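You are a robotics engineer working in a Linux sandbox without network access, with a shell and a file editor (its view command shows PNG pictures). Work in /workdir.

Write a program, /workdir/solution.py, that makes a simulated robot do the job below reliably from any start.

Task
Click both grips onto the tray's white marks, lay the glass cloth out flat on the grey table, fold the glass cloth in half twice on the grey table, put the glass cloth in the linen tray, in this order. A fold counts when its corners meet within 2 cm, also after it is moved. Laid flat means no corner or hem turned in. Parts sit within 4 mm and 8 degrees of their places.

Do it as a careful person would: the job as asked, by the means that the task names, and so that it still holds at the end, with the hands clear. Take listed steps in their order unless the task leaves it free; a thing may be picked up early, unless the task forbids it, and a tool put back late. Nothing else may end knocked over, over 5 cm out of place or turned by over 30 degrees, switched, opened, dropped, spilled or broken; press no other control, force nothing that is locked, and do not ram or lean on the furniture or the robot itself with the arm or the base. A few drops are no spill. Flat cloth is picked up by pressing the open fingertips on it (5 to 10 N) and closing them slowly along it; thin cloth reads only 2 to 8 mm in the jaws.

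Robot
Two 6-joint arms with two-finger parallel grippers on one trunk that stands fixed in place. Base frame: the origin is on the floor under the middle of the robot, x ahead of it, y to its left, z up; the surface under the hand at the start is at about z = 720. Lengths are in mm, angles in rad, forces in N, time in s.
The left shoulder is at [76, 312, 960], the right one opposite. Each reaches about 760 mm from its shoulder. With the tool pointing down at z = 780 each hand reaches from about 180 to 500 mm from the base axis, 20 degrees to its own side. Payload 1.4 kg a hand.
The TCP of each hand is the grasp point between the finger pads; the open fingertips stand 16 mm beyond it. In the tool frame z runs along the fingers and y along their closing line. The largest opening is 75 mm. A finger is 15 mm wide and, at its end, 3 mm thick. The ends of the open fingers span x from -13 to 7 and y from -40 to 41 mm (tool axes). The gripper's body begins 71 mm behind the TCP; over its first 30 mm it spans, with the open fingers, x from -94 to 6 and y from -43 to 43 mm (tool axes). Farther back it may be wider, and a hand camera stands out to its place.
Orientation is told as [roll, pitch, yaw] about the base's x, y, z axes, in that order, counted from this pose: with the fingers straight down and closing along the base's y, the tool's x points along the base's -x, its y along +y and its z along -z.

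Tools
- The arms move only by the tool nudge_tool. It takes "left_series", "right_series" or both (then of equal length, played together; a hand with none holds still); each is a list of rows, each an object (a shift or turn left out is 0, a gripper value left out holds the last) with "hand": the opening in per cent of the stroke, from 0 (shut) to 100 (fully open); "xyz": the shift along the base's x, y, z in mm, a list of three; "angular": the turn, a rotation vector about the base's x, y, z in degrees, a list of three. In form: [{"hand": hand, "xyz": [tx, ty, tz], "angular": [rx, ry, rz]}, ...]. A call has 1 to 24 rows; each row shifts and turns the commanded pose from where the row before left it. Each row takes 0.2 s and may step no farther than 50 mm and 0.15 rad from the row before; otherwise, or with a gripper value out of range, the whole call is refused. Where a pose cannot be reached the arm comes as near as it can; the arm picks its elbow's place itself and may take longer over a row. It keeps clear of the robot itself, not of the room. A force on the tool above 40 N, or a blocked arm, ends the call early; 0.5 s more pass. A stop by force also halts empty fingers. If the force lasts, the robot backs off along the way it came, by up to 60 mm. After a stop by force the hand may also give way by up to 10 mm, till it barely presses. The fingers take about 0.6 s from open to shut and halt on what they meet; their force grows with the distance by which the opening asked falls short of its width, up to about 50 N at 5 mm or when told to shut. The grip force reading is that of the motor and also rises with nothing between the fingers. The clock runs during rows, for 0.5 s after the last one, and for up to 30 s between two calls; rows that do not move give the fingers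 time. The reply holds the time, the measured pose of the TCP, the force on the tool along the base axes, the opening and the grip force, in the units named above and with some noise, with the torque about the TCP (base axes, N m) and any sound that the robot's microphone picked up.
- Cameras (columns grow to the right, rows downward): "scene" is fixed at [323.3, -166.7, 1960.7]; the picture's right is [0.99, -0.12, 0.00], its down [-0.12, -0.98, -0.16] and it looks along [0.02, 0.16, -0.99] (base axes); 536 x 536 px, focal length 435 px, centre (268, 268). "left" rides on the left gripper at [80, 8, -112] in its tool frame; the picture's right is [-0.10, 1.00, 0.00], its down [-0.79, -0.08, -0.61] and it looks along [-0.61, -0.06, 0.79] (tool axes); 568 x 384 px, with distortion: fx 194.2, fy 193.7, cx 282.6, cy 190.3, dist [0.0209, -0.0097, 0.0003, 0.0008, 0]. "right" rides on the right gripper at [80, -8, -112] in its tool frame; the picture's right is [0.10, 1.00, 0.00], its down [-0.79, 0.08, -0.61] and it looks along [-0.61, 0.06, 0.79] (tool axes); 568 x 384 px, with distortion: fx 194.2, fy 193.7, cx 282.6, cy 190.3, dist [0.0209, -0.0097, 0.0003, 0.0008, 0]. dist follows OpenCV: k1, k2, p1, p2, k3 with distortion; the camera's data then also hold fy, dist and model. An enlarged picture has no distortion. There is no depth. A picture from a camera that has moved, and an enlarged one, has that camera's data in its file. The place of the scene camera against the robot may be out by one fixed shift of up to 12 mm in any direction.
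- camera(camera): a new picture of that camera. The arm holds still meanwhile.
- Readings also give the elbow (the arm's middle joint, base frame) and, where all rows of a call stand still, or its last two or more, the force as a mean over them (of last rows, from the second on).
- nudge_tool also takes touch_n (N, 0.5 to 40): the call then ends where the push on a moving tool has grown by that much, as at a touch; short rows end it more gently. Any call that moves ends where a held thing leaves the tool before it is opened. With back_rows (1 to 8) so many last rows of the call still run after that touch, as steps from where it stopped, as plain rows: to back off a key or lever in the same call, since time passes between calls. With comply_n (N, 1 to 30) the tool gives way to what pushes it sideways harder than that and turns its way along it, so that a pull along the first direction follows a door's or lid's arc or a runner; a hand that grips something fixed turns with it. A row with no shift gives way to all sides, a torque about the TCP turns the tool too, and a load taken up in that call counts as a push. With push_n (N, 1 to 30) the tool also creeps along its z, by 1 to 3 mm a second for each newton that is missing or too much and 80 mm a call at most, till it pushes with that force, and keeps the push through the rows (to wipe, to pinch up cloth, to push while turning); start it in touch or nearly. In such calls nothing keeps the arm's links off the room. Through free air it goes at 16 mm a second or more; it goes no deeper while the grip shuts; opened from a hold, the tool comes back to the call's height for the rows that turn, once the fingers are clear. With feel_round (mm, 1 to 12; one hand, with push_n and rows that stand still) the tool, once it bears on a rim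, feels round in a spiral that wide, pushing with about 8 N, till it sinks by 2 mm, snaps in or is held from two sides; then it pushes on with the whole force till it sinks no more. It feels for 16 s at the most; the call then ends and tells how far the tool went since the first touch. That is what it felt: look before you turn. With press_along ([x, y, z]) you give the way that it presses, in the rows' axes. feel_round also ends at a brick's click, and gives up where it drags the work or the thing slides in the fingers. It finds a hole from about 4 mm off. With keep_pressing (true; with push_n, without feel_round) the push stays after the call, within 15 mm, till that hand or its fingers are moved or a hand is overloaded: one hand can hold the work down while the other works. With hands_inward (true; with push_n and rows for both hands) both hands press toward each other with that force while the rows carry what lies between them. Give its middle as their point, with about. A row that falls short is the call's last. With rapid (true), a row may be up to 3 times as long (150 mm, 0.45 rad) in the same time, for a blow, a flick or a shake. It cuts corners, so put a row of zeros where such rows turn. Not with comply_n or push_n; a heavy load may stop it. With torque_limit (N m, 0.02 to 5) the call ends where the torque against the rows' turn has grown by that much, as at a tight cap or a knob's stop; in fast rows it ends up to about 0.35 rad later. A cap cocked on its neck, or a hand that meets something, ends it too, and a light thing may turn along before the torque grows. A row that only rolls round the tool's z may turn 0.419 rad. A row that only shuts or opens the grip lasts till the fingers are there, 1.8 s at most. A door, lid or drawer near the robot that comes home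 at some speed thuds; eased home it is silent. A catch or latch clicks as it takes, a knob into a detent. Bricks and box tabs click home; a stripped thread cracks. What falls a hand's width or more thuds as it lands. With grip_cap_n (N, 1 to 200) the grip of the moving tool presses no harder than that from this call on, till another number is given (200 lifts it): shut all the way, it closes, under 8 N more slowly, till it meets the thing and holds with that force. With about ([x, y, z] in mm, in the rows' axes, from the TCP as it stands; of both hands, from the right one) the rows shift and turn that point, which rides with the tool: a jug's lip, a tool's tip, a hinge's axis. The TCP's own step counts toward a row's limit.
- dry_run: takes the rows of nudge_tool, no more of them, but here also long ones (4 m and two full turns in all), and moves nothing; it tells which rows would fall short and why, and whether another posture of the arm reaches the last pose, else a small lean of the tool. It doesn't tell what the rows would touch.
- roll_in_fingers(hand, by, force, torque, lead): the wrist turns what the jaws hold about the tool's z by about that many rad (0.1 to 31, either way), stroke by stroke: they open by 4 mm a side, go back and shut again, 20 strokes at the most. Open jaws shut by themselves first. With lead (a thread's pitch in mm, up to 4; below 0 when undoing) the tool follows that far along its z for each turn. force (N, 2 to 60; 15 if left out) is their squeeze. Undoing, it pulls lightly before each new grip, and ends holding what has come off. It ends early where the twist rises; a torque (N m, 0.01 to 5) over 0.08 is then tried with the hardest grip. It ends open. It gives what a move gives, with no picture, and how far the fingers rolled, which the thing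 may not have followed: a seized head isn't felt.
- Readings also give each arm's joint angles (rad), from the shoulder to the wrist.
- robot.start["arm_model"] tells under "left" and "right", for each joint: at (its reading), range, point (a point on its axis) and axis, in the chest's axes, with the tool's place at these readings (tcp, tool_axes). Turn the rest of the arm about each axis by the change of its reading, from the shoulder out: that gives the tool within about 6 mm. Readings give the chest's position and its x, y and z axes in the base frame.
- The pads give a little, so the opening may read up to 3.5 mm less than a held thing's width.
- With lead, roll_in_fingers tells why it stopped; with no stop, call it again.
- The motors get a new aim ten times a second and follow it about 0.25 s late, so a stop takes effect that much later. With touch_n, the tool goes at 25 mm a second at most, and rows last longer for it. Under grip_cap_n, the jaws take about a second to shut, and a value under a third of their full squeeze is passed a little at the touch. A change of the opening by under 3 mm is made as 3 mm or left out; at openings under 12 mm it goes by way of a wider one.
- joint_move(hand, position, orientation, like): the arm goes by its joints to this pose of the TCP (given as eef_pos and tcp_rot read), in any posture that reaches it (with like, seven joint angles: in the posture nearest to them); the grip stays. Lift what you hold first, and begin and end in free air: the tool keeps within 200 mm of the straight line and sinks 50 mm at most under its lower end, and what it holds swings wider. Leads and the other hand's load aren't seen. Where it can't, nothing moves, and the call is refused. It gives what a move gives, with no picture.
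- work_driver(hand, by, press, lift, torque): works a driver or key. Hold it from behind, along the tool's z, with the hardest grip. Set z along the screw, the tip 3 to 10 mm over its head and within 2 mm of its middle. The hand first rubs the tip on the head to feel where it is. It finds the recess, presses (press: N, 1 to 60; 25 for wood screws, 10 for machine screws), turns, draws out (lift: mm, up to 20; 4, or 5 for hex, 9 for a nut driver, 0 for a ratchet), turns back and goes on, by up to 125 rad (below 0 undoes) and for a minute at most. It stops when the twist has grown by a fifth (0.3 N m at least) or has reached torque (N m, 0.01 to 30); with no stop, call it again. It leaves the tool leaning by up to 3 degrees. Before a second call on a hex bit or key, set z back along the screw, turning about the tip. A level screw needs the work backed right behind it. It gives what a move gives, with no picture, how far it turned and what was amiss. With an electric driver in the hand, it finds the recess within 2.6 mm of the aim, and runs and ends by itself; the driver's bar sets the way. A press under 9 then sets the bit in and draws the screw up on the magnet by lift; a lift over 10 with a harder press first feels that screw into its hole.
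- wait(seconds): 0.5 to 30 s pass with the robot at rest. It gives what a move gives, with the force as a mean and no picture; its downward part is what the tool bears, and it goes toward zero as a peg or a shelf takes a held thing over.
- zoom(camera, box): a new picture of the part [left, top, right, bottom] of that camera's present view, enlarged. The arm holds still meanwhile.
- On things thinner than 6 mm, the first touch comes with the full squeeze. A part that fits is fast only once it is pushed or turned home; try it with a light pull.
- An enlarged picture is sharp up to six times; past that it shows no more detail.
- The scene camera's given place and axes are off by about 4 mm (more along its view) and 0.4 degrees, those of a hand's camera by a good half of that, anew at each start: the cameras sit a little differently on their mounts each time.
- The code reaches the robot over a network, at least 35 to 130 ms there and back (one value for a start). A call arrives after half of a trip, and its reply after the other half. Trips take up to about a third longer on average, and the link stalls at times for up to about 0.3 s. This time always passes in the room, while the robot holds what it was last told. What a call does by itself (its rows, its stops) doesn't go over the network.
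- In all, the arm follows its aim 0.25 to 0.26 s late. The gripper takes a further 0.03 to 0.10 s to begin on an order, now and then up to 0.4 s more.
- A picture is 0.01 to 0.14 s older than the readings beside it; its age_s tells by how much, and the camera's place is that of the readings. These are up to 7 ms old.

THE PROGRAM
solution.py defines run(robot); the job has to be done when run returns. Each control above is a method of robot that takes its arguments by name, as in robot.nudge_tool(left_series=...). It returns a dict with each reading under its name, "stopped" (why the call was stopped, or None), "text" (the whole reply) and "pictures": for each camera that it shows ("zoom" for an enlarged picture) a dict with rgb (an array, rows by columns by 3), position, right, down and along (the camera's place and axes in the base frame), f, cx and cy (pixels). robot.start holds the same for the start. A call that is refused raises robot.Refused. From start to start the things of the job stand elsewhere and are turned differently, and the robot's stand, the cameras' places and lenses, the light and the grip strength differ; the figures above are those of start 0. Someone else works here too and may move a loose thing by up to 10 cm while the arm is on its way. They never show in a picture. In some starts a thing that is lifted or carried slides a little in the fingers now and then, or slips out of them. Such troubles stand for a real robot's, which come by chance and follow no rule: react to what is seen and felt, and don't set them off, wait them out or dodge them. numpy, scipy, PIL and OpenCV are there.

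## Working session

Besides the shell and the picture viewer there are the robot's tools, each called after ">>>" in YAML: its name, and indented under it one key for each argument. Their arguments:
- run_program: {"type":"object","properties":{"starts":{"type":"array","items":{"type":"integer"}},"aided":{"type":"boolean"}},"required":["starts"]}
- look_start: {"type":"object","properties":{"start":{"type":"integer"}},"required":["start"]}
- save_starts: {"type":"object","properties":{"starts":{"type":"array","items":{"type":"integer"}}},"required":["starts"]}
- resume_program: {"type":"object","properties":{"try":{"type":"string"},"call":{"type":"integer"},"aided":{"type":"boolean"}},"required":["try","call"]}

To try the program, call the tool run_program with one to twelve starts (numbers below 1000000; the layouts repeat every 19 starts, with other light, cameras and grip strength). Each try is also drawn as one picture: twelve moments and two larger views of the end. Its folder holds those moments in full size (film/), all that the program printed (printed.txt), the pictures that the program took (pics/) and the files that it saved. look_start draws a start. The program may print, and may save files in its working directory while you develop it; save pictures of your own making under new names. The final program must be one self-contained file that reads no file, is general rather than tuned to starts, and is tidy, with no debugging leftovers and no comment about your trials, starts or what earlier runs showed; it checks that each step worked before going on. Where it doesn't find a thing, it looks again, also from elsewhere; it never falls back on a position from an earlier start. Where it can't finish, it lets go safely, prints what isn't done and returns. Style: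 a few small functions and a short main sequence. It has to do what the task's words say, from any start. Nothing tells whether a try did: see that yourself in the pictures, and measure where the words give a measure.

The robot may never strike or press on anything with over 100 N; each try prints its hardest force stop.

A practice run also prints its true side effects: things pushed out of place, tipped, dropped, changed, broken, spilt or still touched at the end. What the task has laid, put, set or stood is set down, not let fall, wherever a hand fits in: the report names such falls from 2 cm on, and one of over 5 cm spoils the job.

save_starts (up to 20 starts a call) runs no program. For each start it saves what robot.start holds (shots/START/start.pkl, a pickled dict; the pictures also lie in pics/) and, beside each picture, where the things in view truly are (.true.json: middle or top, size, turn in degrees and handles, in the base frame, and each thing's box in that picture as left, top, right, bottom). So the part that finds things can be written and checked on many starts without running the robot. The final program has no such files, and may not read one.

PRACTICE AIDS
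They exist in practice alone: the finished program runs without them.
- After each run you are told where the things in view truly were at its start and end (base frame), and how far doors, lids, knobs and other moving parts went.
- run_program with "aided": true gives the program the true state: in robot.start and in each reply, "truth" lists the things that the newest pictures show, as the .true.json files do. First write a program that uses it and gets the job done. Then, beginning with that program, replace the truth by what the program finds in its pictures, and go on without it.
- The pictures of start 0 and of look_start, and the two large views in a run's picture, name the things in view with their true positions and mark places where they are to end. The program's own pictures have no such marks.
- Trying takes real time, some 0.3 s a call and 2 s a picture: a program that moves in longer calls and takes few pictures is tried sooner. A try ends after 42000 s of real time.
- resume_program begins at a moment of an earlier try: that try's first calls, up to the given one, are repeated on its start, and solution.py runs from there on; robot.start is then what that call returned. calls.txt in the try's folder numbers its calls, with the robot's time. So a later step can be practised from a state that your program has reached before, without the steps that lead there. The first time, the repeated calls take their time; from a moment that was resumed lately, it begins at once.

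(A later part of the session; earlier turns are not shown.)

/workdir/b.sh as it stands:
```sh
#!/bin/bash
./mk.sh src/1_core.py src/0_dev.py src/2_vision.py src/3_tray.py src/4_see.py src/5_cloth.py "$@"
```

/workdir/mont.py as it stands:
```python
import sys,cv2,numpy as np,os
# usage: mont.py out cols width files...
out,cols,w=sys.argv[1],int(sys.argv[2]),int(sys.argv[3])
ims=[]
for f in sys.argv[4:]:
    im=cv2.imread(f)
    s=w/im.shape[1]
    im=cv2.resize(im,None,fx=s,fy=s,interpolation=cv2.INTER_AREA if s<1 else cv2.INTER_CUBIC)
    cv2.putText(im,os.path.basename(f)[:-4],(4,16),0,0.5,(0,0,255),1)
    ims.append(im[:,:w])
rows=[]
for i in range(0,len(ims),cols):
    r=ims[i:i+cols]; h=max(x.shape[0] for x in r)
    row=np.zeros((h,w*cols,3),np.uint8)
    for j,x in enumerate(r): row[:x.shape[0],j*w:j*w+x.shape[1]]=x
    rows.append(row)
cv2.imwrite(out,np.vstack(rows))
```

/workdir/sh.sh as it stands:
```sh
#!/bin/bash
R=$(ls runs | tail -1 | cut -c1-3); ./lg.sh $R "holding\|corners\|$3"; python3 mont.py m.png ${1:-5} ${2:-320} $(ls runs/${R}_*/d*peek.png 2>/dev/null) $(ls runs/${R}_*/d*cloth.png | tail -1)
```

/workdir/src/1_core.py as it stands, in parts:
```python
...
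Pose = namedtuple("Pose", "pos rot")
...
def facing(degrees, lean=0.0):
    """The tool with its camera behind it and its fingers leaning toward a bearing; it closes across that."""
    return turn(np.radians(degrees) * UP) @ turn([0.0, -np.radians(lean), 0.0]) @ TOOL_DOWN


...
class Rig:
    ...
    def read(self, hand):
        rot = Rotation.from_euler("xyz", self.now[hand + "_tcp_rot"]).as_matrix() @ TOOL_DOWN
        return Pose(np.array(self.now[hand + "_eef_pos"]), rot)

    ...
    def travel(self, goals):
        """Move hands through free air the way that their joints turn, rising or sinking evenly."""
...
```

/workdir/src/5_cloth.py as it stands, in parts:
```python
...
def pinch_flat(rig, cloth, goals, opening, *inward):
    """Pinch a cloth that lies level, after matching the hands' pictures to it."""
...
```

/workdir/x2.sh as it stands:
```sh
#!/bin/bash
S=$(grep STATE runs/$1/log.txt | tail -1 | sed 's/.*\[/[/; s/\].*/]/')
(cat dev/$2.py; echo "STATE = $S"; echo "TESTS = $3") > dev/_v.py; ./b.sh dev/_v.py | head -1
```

```bash
cd /workdir && cat src/5_cloth.py dev/s4.py dev/x1.py
```

```text
# ---------------------------------------------------------------- handling the cloth

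TOUCH = TABLE + TIP  # the TCP's height when the fingertips stand on the table
PINCH = 34.0  # the opening with which a pinch begins
WIDE = 72.0  # the opening that gathers several layers
INSET = (23.0, 11.0)  # from a corner to its pinch: along the long edge, and inward
NEAR_EDGE = 315.0  # where the spread cloth is to begin, clear of the trunk


def sight_tray(rig, tray):
    """Learn both arms' errors from the tray, in postures like those for the cloth."""
    for hand in HANDS:
        for across, z, degrees, lean in ((-190, 880, 40, 25), (-170, 830, 15, 30)):
            place = tray.point(-110, across, z)
            rig.travel({hand: Pose(np.r_[max(place[0], 335), place[1:]], facing(degrees, lean))})
            rig.locate(hand, tray.outline, yellowness)
        park(rig, [hand])


def leaning(rig, hand, place, degrees, leans=(20, 27, 34, 41, 47, 10, 0, -10)):
    """The tool at a place with the first lean that reaches it."""
    for lean in leans:
        pose = Pose(place, facing(degrees, lean))
        if rig.reaches(hand, pose) and rig.reaches(hand, pose, 12 * UP) and rig.reaches(hand, raised(pose, 90)):
            return pose
    raise Trouble("a place on the cloth is out of reach")


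def gather(rig, goals, inward):
    """Shut the pressing fingers slowly; a hand with a way inward follows it, so that its inner finger stands still."""
    opening = max(rig.width(h) for h in goals)
    for _ in range(6):
        with suppress(Trouble):  # a call may end as the cloth shifts under the fingers
            width = max(rig.width(h) for h in goals)
            rig.press({h: Pose(goal.pos + (opening - width) / 2 * inward[h], goal.rot) for h, goal in goals.items()}, 10)
            widths = np.r_[width, np.arange(width - 7, 11.5, -7), 0]
            rig.aim.update({h: Pose(rig.aim[h].pos + width / 2 * inward[h], rig.aim[h].rot) for h in goals})
            return rig.play({h: [{"hand": 100 * after / STROKE, "xyz": ((before - after) / 2 * inward[h]).tolist()} for before, after in zip(widths, widths[1:])] for h in goals})
    raise Trouble("the fingers would not shut")


def pinch(rig, goals, inward=dict.fromkeys(HANDS, np.zeros(3))):
    """Press the open fingertips on the cloth, gather it between them and lift it a little; gives where they shut."""
    ends = {h: Pose(goal.pos + rig.width(h) / 2 * inward[h], goal.rot) for h, goal in goals.items()}
    rig.settle({h: raised(goal, 9) for h, goal in goals.items()}, within=1.1)
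    rig.move({h: raised(goal, 1) for h, goal in goals.items()}, step=8)
    before = {h: rig.pose(h) for h in goals}  # DEV
    gather(rig, goals, inward)
    for h in goals: print("   pinch", h, "off", before[h].pos - goals[h].pos, rig.pose(h).pos - ends[h].pos, "tilt", np.degrees([before[h].rot[2, 1], rig.pose(h).rot[2, 1]]), "F", rig.now[h + "_contact_force"][2], "w", rig.width(h))  # DEV
    rig.move({h: [end, raised(end, 25)] for h, end in ends.items()}, step=15)
    print("   widths", [rig.width(h) for h in goals])  # DEV
    if min(rig.width(h) for h in goals) < 0.8:
        raise Trouble("a pinch did not take")
    return ends


def corner_pose(rig, hand, corner):
    place = corner.place - side_of(corner.hand) * INSET[0] * heading(corner.inward + 90) + INSET[1] * heading(corner.inward)
    return leaning(rig, hand, at(place, TOUCH), corner.inward)


def pinch_corners(rig, corners):
    """Pinch a corner with each of the given hands, after a close look at it."""
    rig.jaws(list(corners), PINCH)
    above = {h: corner_pose(rig, h, corner) for h, corner in corners.items()}
    rig.travel({h: raised(pose, 90) for h, pose in above.items()})
    rig.move({h: raised(pose, 60) for h, pose in above.items()})
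    goals = {}
    for hand, corner in corners.items():
        view = rig.glance(hand)
        seen = find_corners(view, corner.place, 90, corner.inward + np.arange(-12, 13, 3), step=1.0)
        print("   close", hand, [(round(float(k.score), 2), (k.place - corner.place)[:2].round(1).tolist(), int(k.inward), k.hand, k.hemmed) for k in seen])  # DEV
        seen = [other for other in seen if other[3:] == corner[3:] and norm(other.place - corner.place) < 30]
        if not seen:
            raise Trouble("the corner is no longer there")
        goals[hand] = corner_pose(rig, hand, seen[0])
    pinch(rig, goals)


def release(rig, goals, outward, sweep=21):
    """Open the fingers just over the table, away from the cloth's middle, so that the pinched pleat falls flat."""
    rig.move({h: raised(goal, 5) for h, goal in goals.items()}, step=10)
    rows = {h: [{"hand": 100 * opening / STROKE, "xyz": (7 * outward[h]).tolist()} for opening in (14, 28, 42)] + [{}] for h in goals}
    rig.aim.update({h: Pose(rig.aim[h].pos + 21 * outward[h], rig.aim[h].rot) for h in goals})
    rig.play(rows)
    rig.move({h: [Pose(goal.pos + sweep * outward[h] + height * UP, goal.rot) for height in (6, 45)] for h, goal in goals.items()}, step=15)
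    park(rig, list(goals))


def draw_out(rig, hand, corner, target):
    """Draw a corner low over the table to another place."""
    pinch_corners(rig, {hand: corner})
    end = leaning(rig, hand, at(target, TOUCH), 0)
    rig.move({hand: raised(end, 12)}, step=20)
    release(rig, {hand: end}, {hand: side_of(corner.hand) * heading(90)})


def through(*stages):
    return {h: [stage[h] for stage in stages] for h in stages[0]}


def tighten(rig, stage, span, most):
    """Draw the hands apart till the cloth holds them back; gives the span that keeps it just taut."""
    for span in np.arange(span + 12, most, 12):
        rig.move(stage(span), step=10)
        reached = (rig.pose("left").pos - rig.pose("right").pos)[1]
        if span - reached > 14:
            break
    print("   span", span, round(reached, 1))  # DEV
    return reached + 5


def hang_and_lay(rig, corners, middle):
    """Lift the cloth by two corners till it hangs free, and draw it down over the table."""
    pinch_corners(rig, corners)

    def both(x, z, lean, span):
        return {h: Pose(np.array([x, middle + side_of(h) * span / 2, z]), facing(0, lean)) for h in HANDS}

    high, end, span = TOUCH + SHORT, NEAR_EDGE + INSET[1], LONG - 2 * INSET[0] - PINCH - 30
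    far = next(x for x in range(int(end + SHORT + 60), 400, -10) if all(rig.reaches(h, pose) for h, pose in both(x + 8, high, 82, span).items()))
    rig.move(through(both(430, TOUCH + 170, 45, span - 20), both(540, high, 68, span), both(far, high, 82, span)), step=25)
    span = tighten(rig, lambda span: both(far, high, 82, span), span, LONG - 20)
    show(rig, f"hung {far}")  # DEV
    rig.move(through(both(end + 40, TOUCH + 25, 28, span), both(end, TOUCH + 8, 15, span)), step=20)
    release(rig, both(end, TOUCH, 15, span), {h: side_of(h) * heading(90) for h in HANDS})


def line_pose(rig, hand, end, inward, degrees):
    """The pinch at one end of a line, as near to that end as the arm gets."""
    for inset in (14, 22, 30, 38):
        with suppress(Trouble):
            return leaning(rig, hand, at(end + inset * inward, TOUCH), degrees)
    raise Trouble("the cloth's middle is out of reach")


def pinch_flat(rig, cloth, goals, opening, *inward):
    """Pinch a cloth that lies level, after matching the hands' pictures to it."""
    rig.jaws(list(goals), opening)
    rig.travel({h: holding(rig, h, goal.pos + 120 * UP, goal.rot) for h, goal in goals.items()})
    for hand in goals:
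        rig.locate(hand, cloth.outline, greenness)
    rig.move({h: raised(goal, 50) for h, goal in goals.items()})
    for hand in goals:
        rig.locate(hand, cloth.outline, greenness)
    return pinch(rig, goals, *inward)


def holding(rig, hand, place, rot, way=heading(180), tilt=0):
    """A pose like a given one with the wrist tilted along a way, and tilted or leant more as the reach needs."""
    for more, lean in sorted(product(range(0, 46, 7), range(-24, 46, 5)), key=lambda change: 2 * change[0] ** 2 + change[1] ** 2):
        pose = Pose(place, turn(np.radians(tilt + more) * np.cross(UP, way)) @ rot @ turn([0.0, -np.radians(lean), 0.0]))
        if rig.reaches(hand, pose):
            print("      holding", hand, place, tilt + more, lean)  # DEV
            return pose
    raise Trouble("a place for the cloth is out of reach")


def double_over(rig, goals, opening, half, target, way, tilts):
    """Lift the pinched middle line till both halves hang together, and draw them down along a way, up to a target."""
    line = goals["left"].pos - goals["right"].pos
    square = np.cross(UP, way) * np.sign(np.cross(UP, way) @ line)
    spin = turn(np.radians(wrap(bearing(square) - bearing(line))) * UP)
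    depth = half - opening / 2

    def both(centre, height, stage):
        places = {h: at(centre + side_of(h) * (norm(line) + 4) / 2 * square, TOUCH + height) for h in HANDS}
        return {h: holding(rig, h, places[h], spin @ goals[h].rot, way, tilts[h][stage]) for h in HANDS}

    end = at(target, 0) - opening / 2 * way
    start = end - (depth + 30) * way
    rig.move(through(both(goals["right"].pos + line / 2, 0.6 * depth, 0), both(start + 15 * way, depth + 12, 0), both(start, depth + 12, 0)), step=20)
    show(rig, "hung"); peek(rig)  # DEV
    rig.move(through(both(end - 22 * way, 22, 1), both(end, 9, 1)), step=15)
    peek(rig)  # DEV
    release(rig, both(end, 3, 1), dict.fromkeys(HANDS, way), 21 + (opening - PINCH) * 0.6)


def first_fold(rig, cloth, flat, tray_edge):
    """Fold across the stripes. The hands stand one behind the other, so the near one pinches first and leans aside."""
    near, far = cloth.middle_line(*(flat["left"] + flat["right"]) / 2)
    line, way = unit(far - near), heading(90)
    left, right = line_pose(rig, "left", near, line, bearing(line)), line_pose(rig, "right", far, -line, bearing(line))
    rig.travel({"right": Pose(np.array([540.0, -410.0, 870.0]), facing(0, 25))})
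    pinch_flat(rig, cloth, {"left": left}, PINCH)
    left = Pose(left.pos, facing(bearing(line), 14))
    rig.move({"left": holding(rig, "left", left.pos + 12 * UP, left.rot, way, 35)}, step=15)
    pinch_flat(rig, cloth, {"right": right}, PINCH)
    double_over(rig, {"left": left, "right": right}, PINCH, LONG / 2, (470, min(tray_edge - 55, 60)), way, {"left": (52, 15), "right": (-26, 0)})


def second_fold(rig, cloth):
    """Fold along the stripes, at the near border of the third one."""
    centre, size, line = cloth.box()
    print("   box", centre, size, line)  # DEV
    goals = {}
    for hand in HANDS:
        outward = side_of(hand) * heading(line + 90)
        end = cloth.stripe_border(centre - STRIPE / 2 * heading(line) + (size[1] / 2 - 25) * outward, line) + 25 * outward
        goals[hand] = line_pose(rig, hand, end, -outward, bearing(-outward))
    pinch_flat(rig, cloth, goals, WIDE)
    double_over(rig, goals, WIDE, SHORT / 2, (330, centre[1]), heading(180), dict.fromkeys(HANDS, (15, 5)))

def spread(rig, middle):
    for _ in range(5):
        cloth = Cloth(rig)
        flat = cloth.flat_corners()
        dump(rig)
        if flat:
            return cloth, flat
        corners = corner_pair(cloth.corners(), 0)
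        left = corners["left"]
        if norm(left.place - corners["right"].place) < 300:
            target = left.place + 130 * heading(left.inward + 135)
            draw_out(rig, "right", left, (max(target[0], 350), target[1]))
        else:
            hang_and_lay(rig, corners, middle)
    raise Trouble("not flat")

def run(robot):
    rig = Rig(robot)
    park(rig)
    tray = find_tray(rig, (NEAR, FAR))
    sight_tray(rig, tray)
    edge = min(tray.point(a, -125, 0)[1] for a in (-150, 150))
    middle = min(-100, edge - 283)
    try:
        cloth, flat = spread(rig, middle)
        first_fold(rig, cloth, flat, edge)
        cloth = Cloth(rig); dump(rig)
        second_fold(rig, cloth)
    except (Trouble, IndexError, TypeError) as t:
        builtins.print("FAILED", repr(t))
        let_go(rig, HANDS)
    print("   box", Cloth(rig).box())
    dump(rig)

STATES = {
 0: [0.00689, -0.00404, -0.00713, 0.03469, -0.01203, -0.05227, -0.00091, 0.00323, 0.00249, 0.02232, 0.03771, -0.03328, 2.75096, -3.23293, 0.3904],
 9: [0.01133, -0.00254, 0.00293, 0.01339, -0.02272, 0.02784, -0.00551, 0.00347, -0.00515, 0.04974, 0.01699, -0.02762, -1.61899, 5.63935, 0.21074],
 17: [0.00038, -0.00282, -0.00323, -0.06381, -0.01329, 0.07439, -0.00961, -0.00132, -0.00182, -0.00823, 0.01173, 0.00875, 0.0765, -8.49927, -0.13416]}
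def look(rig, tag):
    v = rig.glance("left"); c = np.array(true_things(rig, "glass cloth")[0]["own_corners"]); save("peek", v.image)
    print("  ", tag, c.astype(int).tolist(), "0-3", (c[0] - c[3]).astype(int), "1-2", (c[1] - c[2]).astype(int))

def double_over(rig, goals, opening, half, target, way, tilts):
    line = goals["left"].pos - goals["right"].pos
    square = np.cross(UP, way) * np.sign(np.cross(UP, way) @ line)
    spin = turn(np.radians(wrap(bearing(square) - bearing(line))) * UP)
    def both(centre, height, share):
        places = {h: at(centre + side_of(h) * (norm(line) + 4) / 2 * square, TOUCH + height) for h in HANDS}
        return {h: holding(rig, h, places[h], spin @ goals[h].rot, way, tilts[h][0] + share * (tilts[h][1] - tilts[h][0])) for h in HANDS}
    end = np.array([455.0, 30, 0]); start = end - 320 * way
    rig.move(through(both(goals["right"].pos + line / 2, 140, 0), both(start + 120 * way, 270, 0)), step=20)
    look(rig, "free")
    pass
    rig.move(both(start, 255, 0), step=15); look(rig, "start")
    for travel, height in ((50, 212), (110, 200), (190, 125), (298, 22), (320, 9)):
        rig.move(both(start + travel * way, height, 1 - height / 255), step=15); look(rig, f"{travel},{height}")
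    release(rig, both(end, 3, 1), dict.fromkeys(HANDS, way), 21)

def run(robot):
    rig = Rig(robot)
    restore(rig, STATES[ARGS])
    try:
        cloth = Cloth(rig)
        first_fold(rig, cloth, cloth.flat_corners(), 200)
    except (Trouble, IndexError, TypeError) as t:
        builtins.print("FAILED", repr(t))
        let_go(rig, HANDS)
    Cloth(rig); dump(rig)
```

```bash
cd /workdir && cat dev/y1.py dev/y7.py dev/y8.py; cat lg.sh mk.sh
```

```text
def look(rig, tag, hand="right", box=[170, 60, 400, 230]):
    v = rig.glance(hand); c = np.array(true_things(rig, "glass cloth")[0]["own_corners"])
    save("peek", rig.robot.zoom(camera=hand, box=box)["pictures"]["zoom"]["rgb"])
    print("  ", tag, rig.pose(hand).pos.round(), c[1].astype(int), (c - c[1]).round().astype(int)[[2, 3, 0]].tolist(), "max", round(max(norm(a - b) for a in c for b in c)), "w", rig.width("left"), rig.width("right"))
    return v

def sweep_pose(rig, hand, place, inward, roll):
    goal = leaning(rig, hand, at(place, TOUCH + 1), inward - 90 * side_of(hand))
    return Pose(goal.pos, turn(np.radians(roll) * heading(inward - 90)) @ goal.rot)

def classical(rig, cloth, opening=52, inside=19, along={"left": 25, "right": 14}, roll=3, ahead=38, tilt=0, lift=195):
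    near = corner_pair(cloth.corners(), 0)
    way = heading(bearing(near["left"].place - near["right"].place) - 90)
    goals = {h: sweep_pose(rig, h, k.place + inside * way - side_of(h) * along[h] * np.cross(UP, way), bearing(way), roll) for h, k in near.items()}
    ends = pinch_flat(rig, cloth, goals, opening)
    look(rig, "pinched"); look(rig, "pinched", "left")
    def stage(forward, height, tilt=0):
        return {h: holding(rig, h, at(e.pos + forward * way + side_of(h) * 2 * np.cross(UP, way), TOUCH + height), facing(bearing(way) - 90 * side_of(h), 20), way, tilt) for h, e in ends.items()}
    rig.move(through(stage(-10, 60), stage(-15, lift)), step=15)
    rig.move(through(stage(-15, 125), stage(25, 115)), step=15)
    far = {}
    for h in HANDS:
        view = look(rig, "over", h, [0, 0, 568, 384])
        seen = [k for k in find_corners(view, at(ends[h].pos + 160 * way, CLOTH_LEVEL), 130, bearing(-way) + np.arange(-18, 19, 3), step=1.0) if k.hand != h]
        print("   far", h, [(round(float(k.score), 2), k.place[:2].round(1).tolist(), int(k.inward), k.hand, k.hemmed) for k in seen])
        far[h] = seen[0].place + seen[0].hemmed * STRIPE * heading(seen[0].inward)
    way = heading(bearing(far["left"] - far["right"]) - 90)
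    def final(forward, height, tilt=tilt):
        return {h: holding(rig, h, at(far[h] + (forward - ahead) * way - side_of(h) * along[h] * np.cross(UP, way), TOUCH + height), facing(bearing(way) - 90 * side_of(h), 20), way, tilt) for h in HANDS}
    rig.move(through(final(-40, 85, 0), final(-12, 45)), step=15)
    rig.settle(final(0, 14), within=2, tries=2); look(rig, "down"); look(rig, "down", "left"); dump(rig)
    rig.jaws(HANDS, 14); look(rig, "open14")
    rig.jaws(HANDS, 30); look(rig, "open30")
    rig.move(final(25, 12), step=10); look(rig, "25 on")
    rig.move(final(55, 12), step=10); look(rig, "55 on")
    rig.move(final(55, 60), step=15)
    park(rig)

def run(robot):
    rig = Rig(robot)
    restore(rig, STATE)
    try:
        TESTS(rig, Cloth(rig))
    except (Trouble, IndexError, TypeError) as t:
        builtins.print("FAILED", repr(t))
        let_go(rig, HANDS)
    Cloth(rig); dump(rig)

def look(rig, tag, hand="right", box=[170, 60, 400, 230]):
    v = rig.glance(hand); c = np.array(true_things(rig, "glass cloth")[0]["own_corners"])
    save("peek", rig.robot.zoom(camera=hand, box=box)["pictures"]["zoom"]["rgb"])
    print("  ", tag, rig.now["t"], rig.pose(hand).pos.round(), c[1].astype(int), (c - c[1]).round().astype(int)[[2, 3, 0]].tolist(), "max", round(max(norm(a - b) for a in c for b in c)))
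    return c

def run(robot):
    rig = Rig(robot)
    restore(rig, STATE)
    h = "right"
    rig.jaws([h], 0)
    def pose(x, z, y=-172): return {h: Pose(np.array([x, y, TOUCH + z]), facing(90, 20))}
    rig.travel(pose(477, 70)); look(rig, "before")
    robot.wait(seconds=30); look(rig, "30 s")
    rig.settle(pose(477, 28)); rig.move(pose(477, 10), step=7); rig.press(pose(477, 2), 6); look(rig, "pressed")
    rig.move(pose(477, 35), step=10); look(rig, "up")
    rig.move(pose(477, 10), step=7); rig.press(pose(477, 2), 6); robot.wait(seconds=30); look(rig, "pressed 30 s")
    rig.move(pose(477, 35), step=10); look(rig, "up")
    robot.wait(seconds=10); look(rig, "10 s")
    Cloth(rig)

def look(rig, tag, hand="left", box=None):
    v = rig.glance(hand); c = np.array(true_things(rig, "glass cloth")[0]["own_corners"])
    save("peek", rig.robot.zoom(camera=hand, box=box)["pictures"]["zoom"]["rgb"] if box else v.image)
    print("  ", tag, rig.pose(hand).pos.round(), c[1].astype(int), (c - c[1]).round().astype(int)[[2, 3, 0]].tolist(), "max", round(max(norm(a - b) for a in c for b in c)), "w", rig.width(hand))
    return v

def transfer(rig, opening=54, inner=47, along=65, roll=5):
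    park(rig)
    tray = find_tray(rig, (NEAR, FAR))
    cloth = Cloth(rig); h = "left"
    centre, size, line = cloth.box(); line %= 180
    print("   box", centre, size, line)
    way = heading(line)
    place = centre - (size[0] / 2 - inner + opening / 2) * way + (82 - along + 5) * heading(line - 90)
    for off in (0, -8, -16, -24, -32):
        with suppress(Trouble):
            goal = leaning(rig, h, at(place, TOUCH + 3), line - 90 + off, (20, 27, 34, 41)); break
    print("   off", off, np.degrees(np.arcsin(norm(goal.rot[:2, 2]))))
    goal = Pose(goal.pos, turn(np.radians(roll) * heading(line - 90 + off)) @ goal.rot)
    pinch_flat(rig, cloth, {h: goal}, opening); look(rig, "pinched", box=[170, 60, 400, 230])
    lean = np.degrees(np.arcsin(norm(goal.rot[:2, 2])))
    rig.move({h: [holding(rig, h, goal.pos + 100 * UP + 30 * way, goal.rot), holding(rig, h, goal.pos + 275 * UP + 120 * way, goal.rot)]}, step=20); look(rig, "hang")
    def over(x, height, tilt):
        return holding(rig, h, tray.point(x, 0, FLOOR + TIP + height), facing(tray.yaw - 90 + off, lean), heading(tray.yaw + 180), tilt)
    rig.move({h: [over(60, 275, 0), over(150, 265, 20)]}, step=20); look(rig, "over")
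    rig.move({h: over(145, 215, 20)}, step=15); look(rig, "touch")
    rig.move({h: over(105, 185, 15)}, step=15); look(rig, "in")
    rig.move({h: [over(-60, 30, 5), over(-92, 12, 5)]}, step=15); look(rig, "down"); dump(rig)
    rows = {h: [{"hand": 100 * w / STROKE, "xyz": (-6 * heading(tray.yaw)).tolist()} for w in (18, 32, 46)] + [{}]}
    rig.aim[h] = Pose(rig.aim[h].pos - 18 * heading(tray.yaw), rig.aim[h].rot)
    rig.play(rows); look(rig, "open", box=[170, 60, 400, 230])
    rig.move({h: over(-110, 80, 5)}, step=15); look(rig, "up")
    park(rig); save("peek", rig.look(tray.centre, 200).image)

def run(robot):
    rig = Rig(robot)
    restore(rig, STATE)
    try:
        TESTS(rig)
    except (Trouble, IndexError, TypeError) as t:
        builtins.print("FAILED", repr(t))
        let_go(rig, HANDS)
    dump(rig)
#!/bin/bash
for r in runs/$1_*; do echo == $r; grep -v "locate\|STATE\|   tray\|$2XXX" $r/log.txt | sed 's/01,12,23,30,02,13://; s/TRUE cloth/T/' | cut -c1-${W:-210}; done
#!/bin/bash
cat "$@" > /workdir/solution.py; python3 -m py_compile /workdir/solution.py && echo built; date
```

```bash
cd /workdir && cat src/3_tray.py dev/g2.py
```

```text
# ---------------------------------------------------------------- the tray and its grips

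FLOOR, RIM, WALL = TABLE + 5, TABLE + 40, 4.0
GRIP_LENGTH, GRIP_WIDTH, GRIP_HEIGHT = 80.0, 14.0, 22.0
SLOT = 12.0  # how far a grip goes down over the rim
GRASP = 20.0  # from a held grip's foot up to the TCP
CARRY = RIM + GRASP + 9
NEAR, FAR = -1, 1


class Tray(namedtuple("Tray", "centre yaw bare")):
    """The tray's place, and the sides whose white marks are in view."""

    HALF = np.array([165.0, 125.0])

    def point(self, along, across, z):
        return at(self.centre, z) + along * heading(self.yaw) + across * heading(self.yaw + 90)

    def local(self, places):
        return (places - at(self.centre, 0)) @ np.c_[heading(self.yaw), heading(self.yaw + 90)]

    def mark(self, side):
        return self.point(side * (self.HALF[0] - WALL / 2), 0, RIM)

    def level_under(self, place):
        """The height at which a grip's foot stands there."""
        beyond = (np.abs(self.local(place)) - self.HALF).max()
        return FLOOR if beyond < -8 else TABLE if beyond > 6 else RIM - SLOT + 2

    def outline(self, view):
        """The yellow silhouette: the rim where a wall is seen from within, else the wall's shaded foot, and the marks' ends."""
        radius, points, tangents = 20.0, [], []
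        for quarter, signs in enumerate(((1, 1), (-1, 1), (-1, -1), (1, -1))):
            hub, start = self.point(*(self.HALF - radius) * signs, 0), self.yaw + 90 * quarter
            steps = [(angle, 0.0) for angle in range(0, 90, 6)] + [(90, run) for run in np.arange(0, 2 * (self.HALF[quarter % 2] - radius), 2.0)]
            points += [hub + radius * heading(start + angle) + run * heading(start + 180) for angle, run in steps]
            tangents += [heading(start + angle + 90) for angle, _ in steps]
        points, tangents = np.array(points), np.array(tangents)
        points[:, 2] = np.where(np.cross(tangents, view.centre - points)[:, 2] > 0, RIM - 1, TABLE + 9)
        yellow = np.abs(self.local(points)[:, 1]) > GRIP_LENGTH / 2 + 6
        pieces = [(points[yellow], tangents[yellow])]
        for side in self.bare:
            for end in (-1, 1):
                over = np.array([self.point(side * (self.HALF[0] - min(run, WALL)), end * GRIP_LENGTH / 2, RIM - max(run - WALL, 0)) for run in range(14)])
                pieces.append((over[:-1], -side * end * np.diff(over, axis=0)))
        return [np.vstack(part) for part in zip(*pieces)]


def find_tray(rig, bare=()):
    points = grid(at((450, 250), RIM), 400, step=4)
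    yellow = biggest(ndimage.binary_opening(rig.look(points[100, 100], 400).sample(points, yellowness) > 0, iterations=2))
    if yellow.sum() * 16 < 2 * Tray.HALF.prod():
        raise Trouble("the tray is not in sight")
    centre, size, angle = cv2.minAreaRect(points[yellow][:, :2].astype(np.float32))
    rough = np.r_[centre, wrap(angle + 90 * (size[0] < size[1]), 180)]
    view = rig.look(centre, 210)

    def tray(change):
        return Tray(rough[:2] + change[:2], rough[2] + change[2], tuple(bare))

    change = align(*borders(yellowness(view.image)), lambda c: drawn(view, *tray(c).outline(view)), np.diag([15.0, 15.0, 5.0]) ** 2)[0]
    print("   tray", tray(change).centre, round(tray(change).yaw, 2), [(t["centre"], t["yaw"] + 90) for t in true_things(rig, "linen tray") if "centre" in t])  # DEV
    return tray(change)


def find_grips(view, centre, half):
    """The middles and bearings of dark bars of a grip's size."""
    points = grid(centre, half, step=0.5)
    dark = view.sample(points, darkness)
    labels, count = ndimage.label(ndimage.binary_opening(dark > 0, iterations=7))
    found = []
    for label in range(1, count + 1):
        blob = points[labels == label]
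        spreads, axes = np.linalg.eigh(np.cov(blob[:, :2].T))
        width, length = np.sqrt(12 * np.abs(spreads))
        if 10 < width < 32 and 68 < length < 100 and len(blob) / 4 > 0.85 * width * length and np.percentile(dark[labels == label], 85) > 0.12:
            print("      grip", blob.mean(0), round(width, 1), round(length, 1), round(bearing(axes[:, 1]), 1), round(np.percentile(dark[labels == label], 85), 2))  # DEV
            found.append((blob.mean(0), bearing(axes[:, 1])))
    return found


def astride(rig, place, line):
    """The left tool upright at a place, set to close across a line."""
    poses = [Pose(place, facing(wrap(line + 90, 180) - 90 + half)) for half in (0, 180)]
    poses = [pose for pose in poses if rig.reaches("left", pose) and rig.reaches("left", raised(pose, 30))]
    if not poses:
        raise Trouble("a place on the tray is out of reach")
    return min(poses, key=lambda pose: abs(rig.arms["left"].solve(pose)[0][5]) + 0.2 * norm(turn_between(pose.rot, rig.pose("left").rot)))


def holds_grip(rig):
    return abs(rig.width("left") - GRIP_WIDTH + 1) < 2.5


def grasp(rig, goal):
    """Come down astride a grip and shut the fingers on it."""
    rig.jaws(["left"], 34)
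    rig.settle({"left": raised(goal, 26)}, within=2)
    rig.settle({"left": goal}, within=2, tries=1)
    rig.jaws(["left"], 0)
    if not holds_grip(rig):
        raise Trouble("the fingers did not get the grip")


def pick_grip(rig, tray, centre, line):
    """Take a grip by its middle and lift it just over the rim's height."""
    foot = tray.level_under(centre)
    goal = astride(rig, at(centre, foot + GRASP), line)
    rig.jaws(["left"], 60)
    for height in (100, 55):
        rig.travel({"left": raised(goal, height)})
        view = rig.locate("left", tray.outline, yellowness)
    seen = [grip for grip in find_grips(view, at(centre, foot + GRIP_HEIGHT / 2), 70) if norm((grip[0] - centre)[:2]) < 20]
    if not seen:
        raise Trouble("the grip is no longer there")
    centre, line = seen[0]
    goal = Pose(at(centre, foot + GRASP), turn(np.radians(wrap(line - bearing(goal.rot[:, 0]), 180)) * UP) @ goal.rot)
    grasp(rig, goal)
    rig.move({"left": Pose(at(centre, CARRY), goal.rot)}, step=20)


def held_middle(view, pose):
    """How far the middle of the held grip lies from the TCP, judged by its sides and its end under the camera."""
    line = bearing(-pose.rot[:, 0])
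    top = grid(pose.pos - 27 * heading(line) + (GRIP_HEIGHT - GRASP - 1) * UP, (6, 16), line, 0.25)
    dark = biggest(view.sample(top, darkness) > 0)
    if abs(dark.mean() * 32 - GRIP_WIDTH) > 4:
        raise Trouble("the grip does not lie straight in the fingers")
    across = (top[dark].mean(0) - pose.pos) @ heading(line + 90)
    foot = grid(pose.pos - 40 * heading(line) + across * heading(line + 90) - GRASP * UP, (25, 16), line, 0.25)
    ends = np.where(biggest(view.sample(foot, darkness) > 0), (foot - pose.pos) @ heading(line), 0.0).min(0)
    along = np.sort(ends)[12] + GRIP_LENGTH / 2
    print("      held", round(along, 1), round(across, 1), "width", round(dark.mean() * 32, 1))  # DEV
    return along * heading(line) + across * heading(line + 90)


def mark_middle(view, tray, side, line):
    """The middle of a white mark, judged by its end under the camera."""
    colours = view.sample(grid(tray.mark(side) - GRIP_LENGTH / 2 * heading(line) - UP, (15, 0.5), line, 0.25)).mean(1)
    whiteness = colours[:, 2] / (colours[:, 1] + 1)
    bare, white = np.median(whiteness[:12]), np.median(whiteness[-12:])
    print("      mark", round(15 - 30 * np.mean(whiteness > (bare + white) / 2), 1), round(bare, 2), round(white, 2))  # DEV
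    if white - bare < 0.15:
        raise Trouble("the white mark is not in sight")
    return tray.mark(side) + (15 - 30 * np.mean(whiteness > (bare + white) / 2)) * heading(line)


def line_up(rig, tray, side):
    """Bring the held grip over a mark; gives the pose in which it would sit home."""
    over = astride(rig, at(tray.mark(side), CARRY), tray.yaw + 90)
    rig.travel({"left": Pose(over.pos - 45 * side * heading(tray.yaw), over.rot)})
    view, along = rig.locate("left", tray.outline, yellowness), -over.rot[:, 0]
    seat = mark_middle(view, tray, side, bearing(along)) - held_middle(view, rig.pose("left")) + (GRASP - SLOT) * UP
    rig.settle({"left": Pose(seat + (SLOT + 7) * UP, over.rot)}, within=2.5)
    before = rig.pose("left").pos
    rig.locate("left", tray._replace(bare=[other for other in tray.bare if other != side]).outline, yellowness)
    return Pose(seat + along * (along @ (rig.pose("left").pos - before)), over.rot)


def slot_on(rig, seat):
    """Lower the held grip over the rim; where it lands on the rim's top, try a little to each side."""
    for offset in (0, 1.4, -1.4, 2.8, -2.8):
        goal = Pose(seat.pos + offset * seat.rot[:, 1], seat.rot)
        rig.settle({"left": raised(goal, SLOT + 4)}, within=0.8)
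        rig.glance("left"); true_grips(rig, "over")  # DEV
        for force in (2, 9):
            rig.press({"left": raised(goal, 5)}, force)
            print(f"      in {offset} {force}", rig.pose('left').pos - goal.pos)  # DEV
            if rig.pose("left").pos[2] < seat.pos[2] + 0.6 * SLOT:
                return goal
    raise Trouble("the grip would not go over the rim")


def press_home(rig, seat, clicks):
    """Press till the grip snaps, which it does only right on its mark."""
    for offset in (0, 2.5, -2.5, 5, -5):
        goal = Pose(seat.pos + offset * seat.rot[:, 0], seat.rot)
        if rig.clicks == clicks:
            rig.settle({"left": raised(goal, 5)}, within=1.2, tries=3)
        with suppress(Trouble):
            for force in (9, 16, 22, 27):
                if rig.clicks == clicks:
                    rig.press({"left": goal}, force)
                    print(f"      press {offset} {force}", rig.pose('left').pos - goal.pos, rig.now["left_contact_force"][2])  # DEV


def fit_grip(rig, tray, side):
    """Take the nearest loose grip and click it on; one that will not go on is stood back in the tray."""
    grips = find_grips(rig.look(tray.centre, 270), at(tray.centre, FLOOR + GRIP_HEIGHT / 2), 260)
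    loose = [grip for grip in grips if all(norm(grip[0] - tray.mark(done)) > 45 for done in (NEAR, FAR) if done not in tray.bare)]
    if not loose:
        raise Trouble("no loose grip is in sight")
    pick_grip(rig, tray, *min(loose, key=lambda grip: (tray.level_under(grip[0]) == TABLE, norm(grip[0] - tray.mark(side)))))
    clicks, why = rig.clicks, "the grip did not snap on"
    try:
        press_home(rig, slot_on(rig, line_up(rig, tray, side)), clicks)
    except Trouble as trouble:
        why = str(trouble)
    if rig.clicks == clicks:
        if holds_grip(rig):
            places = at(rig.pose("left").pos, CARRY), tray.point(0, 0, CARRY), tray.point(0, 0, FLOOR + GRASP)
            rig.move({"left": [Pose(place, rig.pose("left").rot) for place in places]}, step=15)
        raise Trouble(why)


def slide_tray(rig, tray, vector):
    """Slide the tray by its near grip."""
    goal = astride(rig, tray.mark(NEAR) + (GRASP - SLOT) * UP, tray.yaw + 90)
    rig.travel({"left": raised(goal, 50)})
    rig.locate("left", tray.outline, yellowness)
    grasp(rig, goal)
    rig.settle({"left": Pose(goal.pos + vector, goal.rot)}, within=4, tries=2)


def pull_needed(rig, tray):
    """How far the tray has to come nearer for its far mark to be within easy reach."""
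    for pull in range(0, 200, 5):
        with suppress(Trouble):
            astride(rig, at(tray.mark(FAR), CARRY) + (25 - pull) * heading(0), tray.yaw + 90)
            return pull
    raise Trouble("the tray is out of reach")


def fit_grips(rig):
    """Click on the near grip and then the far one; for that one the tray is drawn within reach, and put back."""
    bare, pulled = [NEAR, FAR], 0.0
    for _ in range(12):
        try:
            tray = find_tray(rig, bare)
            true_grips(rig)  # DEV
            pull = pull_needed(rig, tray) if bare == [FAR] else 0 if bare else -pulled
            if abs(pull) > 12:
                slide_tray(rig, tray, -pull * heading(0))
                pulled += pull
            elif bare:
                fit_grip(rig, tray, bare[0])
                bare.pop(0)
            else:
                return
        except Trouble as trouble:
            print(f"Looking again: {trouble}.")
        let_go(rig, ["left"])
    raise Trouble("the grips would not go on")

def run(robot):
    rig = Rig(robot)
    park(rig)
    try:
        fit_grips(rig)
    except Trouble as t:
        builtins.print("FAILED", t)
    dump(rig)
```

```bash
cd /workdir && python3 - <<'E'
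s=open('dev/y8.py').read()
s=s.replace('''    pinch_flat(rig, cloth, {h: goal}, opening); look''','''    rig.travel({"right": Pose(np.array([300.0, -480.0, 950.0]), facing(0, 10))})
    pinch_flat(rig, cloth, {h: goal}, opening); look''')
open('dev/y8.py','w').write(s)
E
./x2.sh 052_start17 y8 "transfer"; ls runs | tail -3
```

```text
built
055_start17
056_start17
057_start17
```

>>> resume_program:
  try: "056_start17"
  call: 205
  aided: true

```text
start 17: the program ran to its end; ended at 340 s after 12 calls; force stops 0; side effects: none; picture: runs/058_start17/film.png
truly, at the start (base frame, mm): linen tray middle [397.0, 372.0, 740.0], turned -91.0 degrees; tray grip middle [348.0, 393.0, 736.0], turned -91.0 degrees; tray grip middle [447.0, 351.0, 736.0], turned -91.0 degrees; glass cloth middle [439.0, -168.0, 738.0], its own corners [[384.0, -54.0, 721.0], [526.0, -78.0, 721.0], [432.0, -200.0, 743.0], [275.0, -260.0, 722.0]], 30% lying open; grey table top [547.0, 39.0, 720.0], turned -90.0 degrees; linen tray top [397.0, 372.0, 725.0], turned -1.0 degrees
truly, at the end (base frame, mm): linen tray middle [397.0, 372.0, 740.0], turned -91.0 degrees; tray grip middle [348.0, 393.0, 736.0], turned -91.0 degrees; tray grip middle [447.0, 351.0, 736.0], turned -91.0 degrees; glass cloth middle [388.0, -59.0, 724.0], its own corners [[469.0, -179.0, 732.0], [454.0, -174.0, 721.0], [454.0, -183.0, 723.0], [475.0, -178.0, 735.0]], 26% lying open; grey table top [547.0, 39.0, 720.0], turned -90.0 degrees; linen tray top [397.0, 372.0, 725.0], turned -1.0 degrees
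FAILED Trouble('stopped in row 12 (right hand): the arm was blocked (forearm on something outside); the commanded pose is now the measured one')
```

```bash
cd /workdir && sed -i 's/Pose(np.array(\[300.0, -480.0, 950.0\]), facing(0, 10))/Pose(np.array([340.0, -335.0, 1020.0]), facing(0, 28))/' dev/y8.py && ./x2.sh 052_start17 y8 "transfer"
```

```text
built
```

>>> resume_program:
  try: "056_start17"
  call: 205
  aided: true

```text
start 17: the program ran to its end; ended at 376 s after 35 calls; force stops 0; side effects: none; picture: runs/059_start17/film.png
truly, at the start (base frame, mm): linen tray middle [397.0, 372.0, 740.0], turned -91.0 degrees; tray grip middle [348.0, 393.0, 736.0], turned -91.0 degrees; tray grip middle [447.0, 351.0, 736.0], turned -91.0 degrees; glass cloth middle [439.0, -168.0, 738.0], its own corners [[384.0, -54.0, 721.0], [526.0, -78.0, 721.0], [432.0, -200.0, 743.0], [275.0, -260.0, 722.0]], 30% lying open; grey table top [547.0, 39.0, 720.0], turned -90.0 degrees; linen tray top [397.0, 372.0, 725.0], turned -1.0 degrees
truly, at the end (base frame, mm): linen tray middle [397.0, 372.0, 740.0], turned -91.0 degrees; tray grip middle [348.0, 393.0, 736.0], turned -91.0 degrees; tray grip middle [447.0, 351.0, 736.0], turned -91.0 degrees; glass cloth middle [523.0, 399.0, 756.0], its own corners [[510.0, 291.0, 726.0], [512.0, 381.0, 726.0], [489.0, 304.0, 727.0], [514.0, 297.0, 726.0]], 16% lying open; grey table top [547.0, 39.0, 720.0], turned -90.0 degrees; linen tray top [397.0, 372.0, 725.0], turned -1.0 degrees
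FAILED Trouble('a place for the cloth is out of reach')
```

```bash
cd /workdir && ./sh.sh 4 400; grep holding runs/059*/log.txt | cut -c1-100
```

```text
== runs/059_start17
   T [[469, -179, 732], [454, -174, 721], [454, -183, 723], [475, -178, 735]] 0.26 742.0  [19.3  9.2 24.7  6.8 17.9 25.6] {}
   box [395.2 -67.3 722. ] [252.3627471923828, 152.5268096923828] 87.87014770507812
   off 0 41.0
   pinch left off [-0.4 -0.5  1.4] [ 0.3 -8.3 -3.3] tilt [5.2 5.6] F 12.7 w 8.2
   widths [8.0]
   pinched [ 410. -172.  757.] [ 448 -188  723] [[-5, 13, 14], [15, 4, 36], [11, 9, 40]] max 42 w 8.0
   hang [ 415.  -55. 1007.] [434 -77 787] [[8, 19, 204], [29, 10, 225], [28, 19, 223]] max 227 w 8.0
   over [ 560.  360. 1002.] [536 333 786] [[12, 6, 189], [-1, -19, 196], [0, -13, 199]] max 199 w 7.0
   touch [558. 362. 955.] [510 376 728] [[34, -34, 198], [21, -59, 206], [22, -52, 209]] max 216 w 7.0
   in [519. 362. 923.] [510 379 726] [[-8, -38, 168], [-20, -64, 177], [-17, -58, 179]] max 189 w 7.0
      holding left [ 413.2 -174.2  859.5] 0 6
      holding left [ 414.3 -144.2  839.5] 0 1
      holding left [ 417.7  -54.3 1014.5] 0 1
      holding left [ 472.9  362.8 1016.5] 14 -24
      holding left [ 562.8  360.5 1006.5] 27 -14
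      holding left [557.8 360.6 956.5] 20 -14
      holding left [517.9 361.6 926.5] 15 -14
      holding left [352.9 365.9 771.5] 5 -24
```

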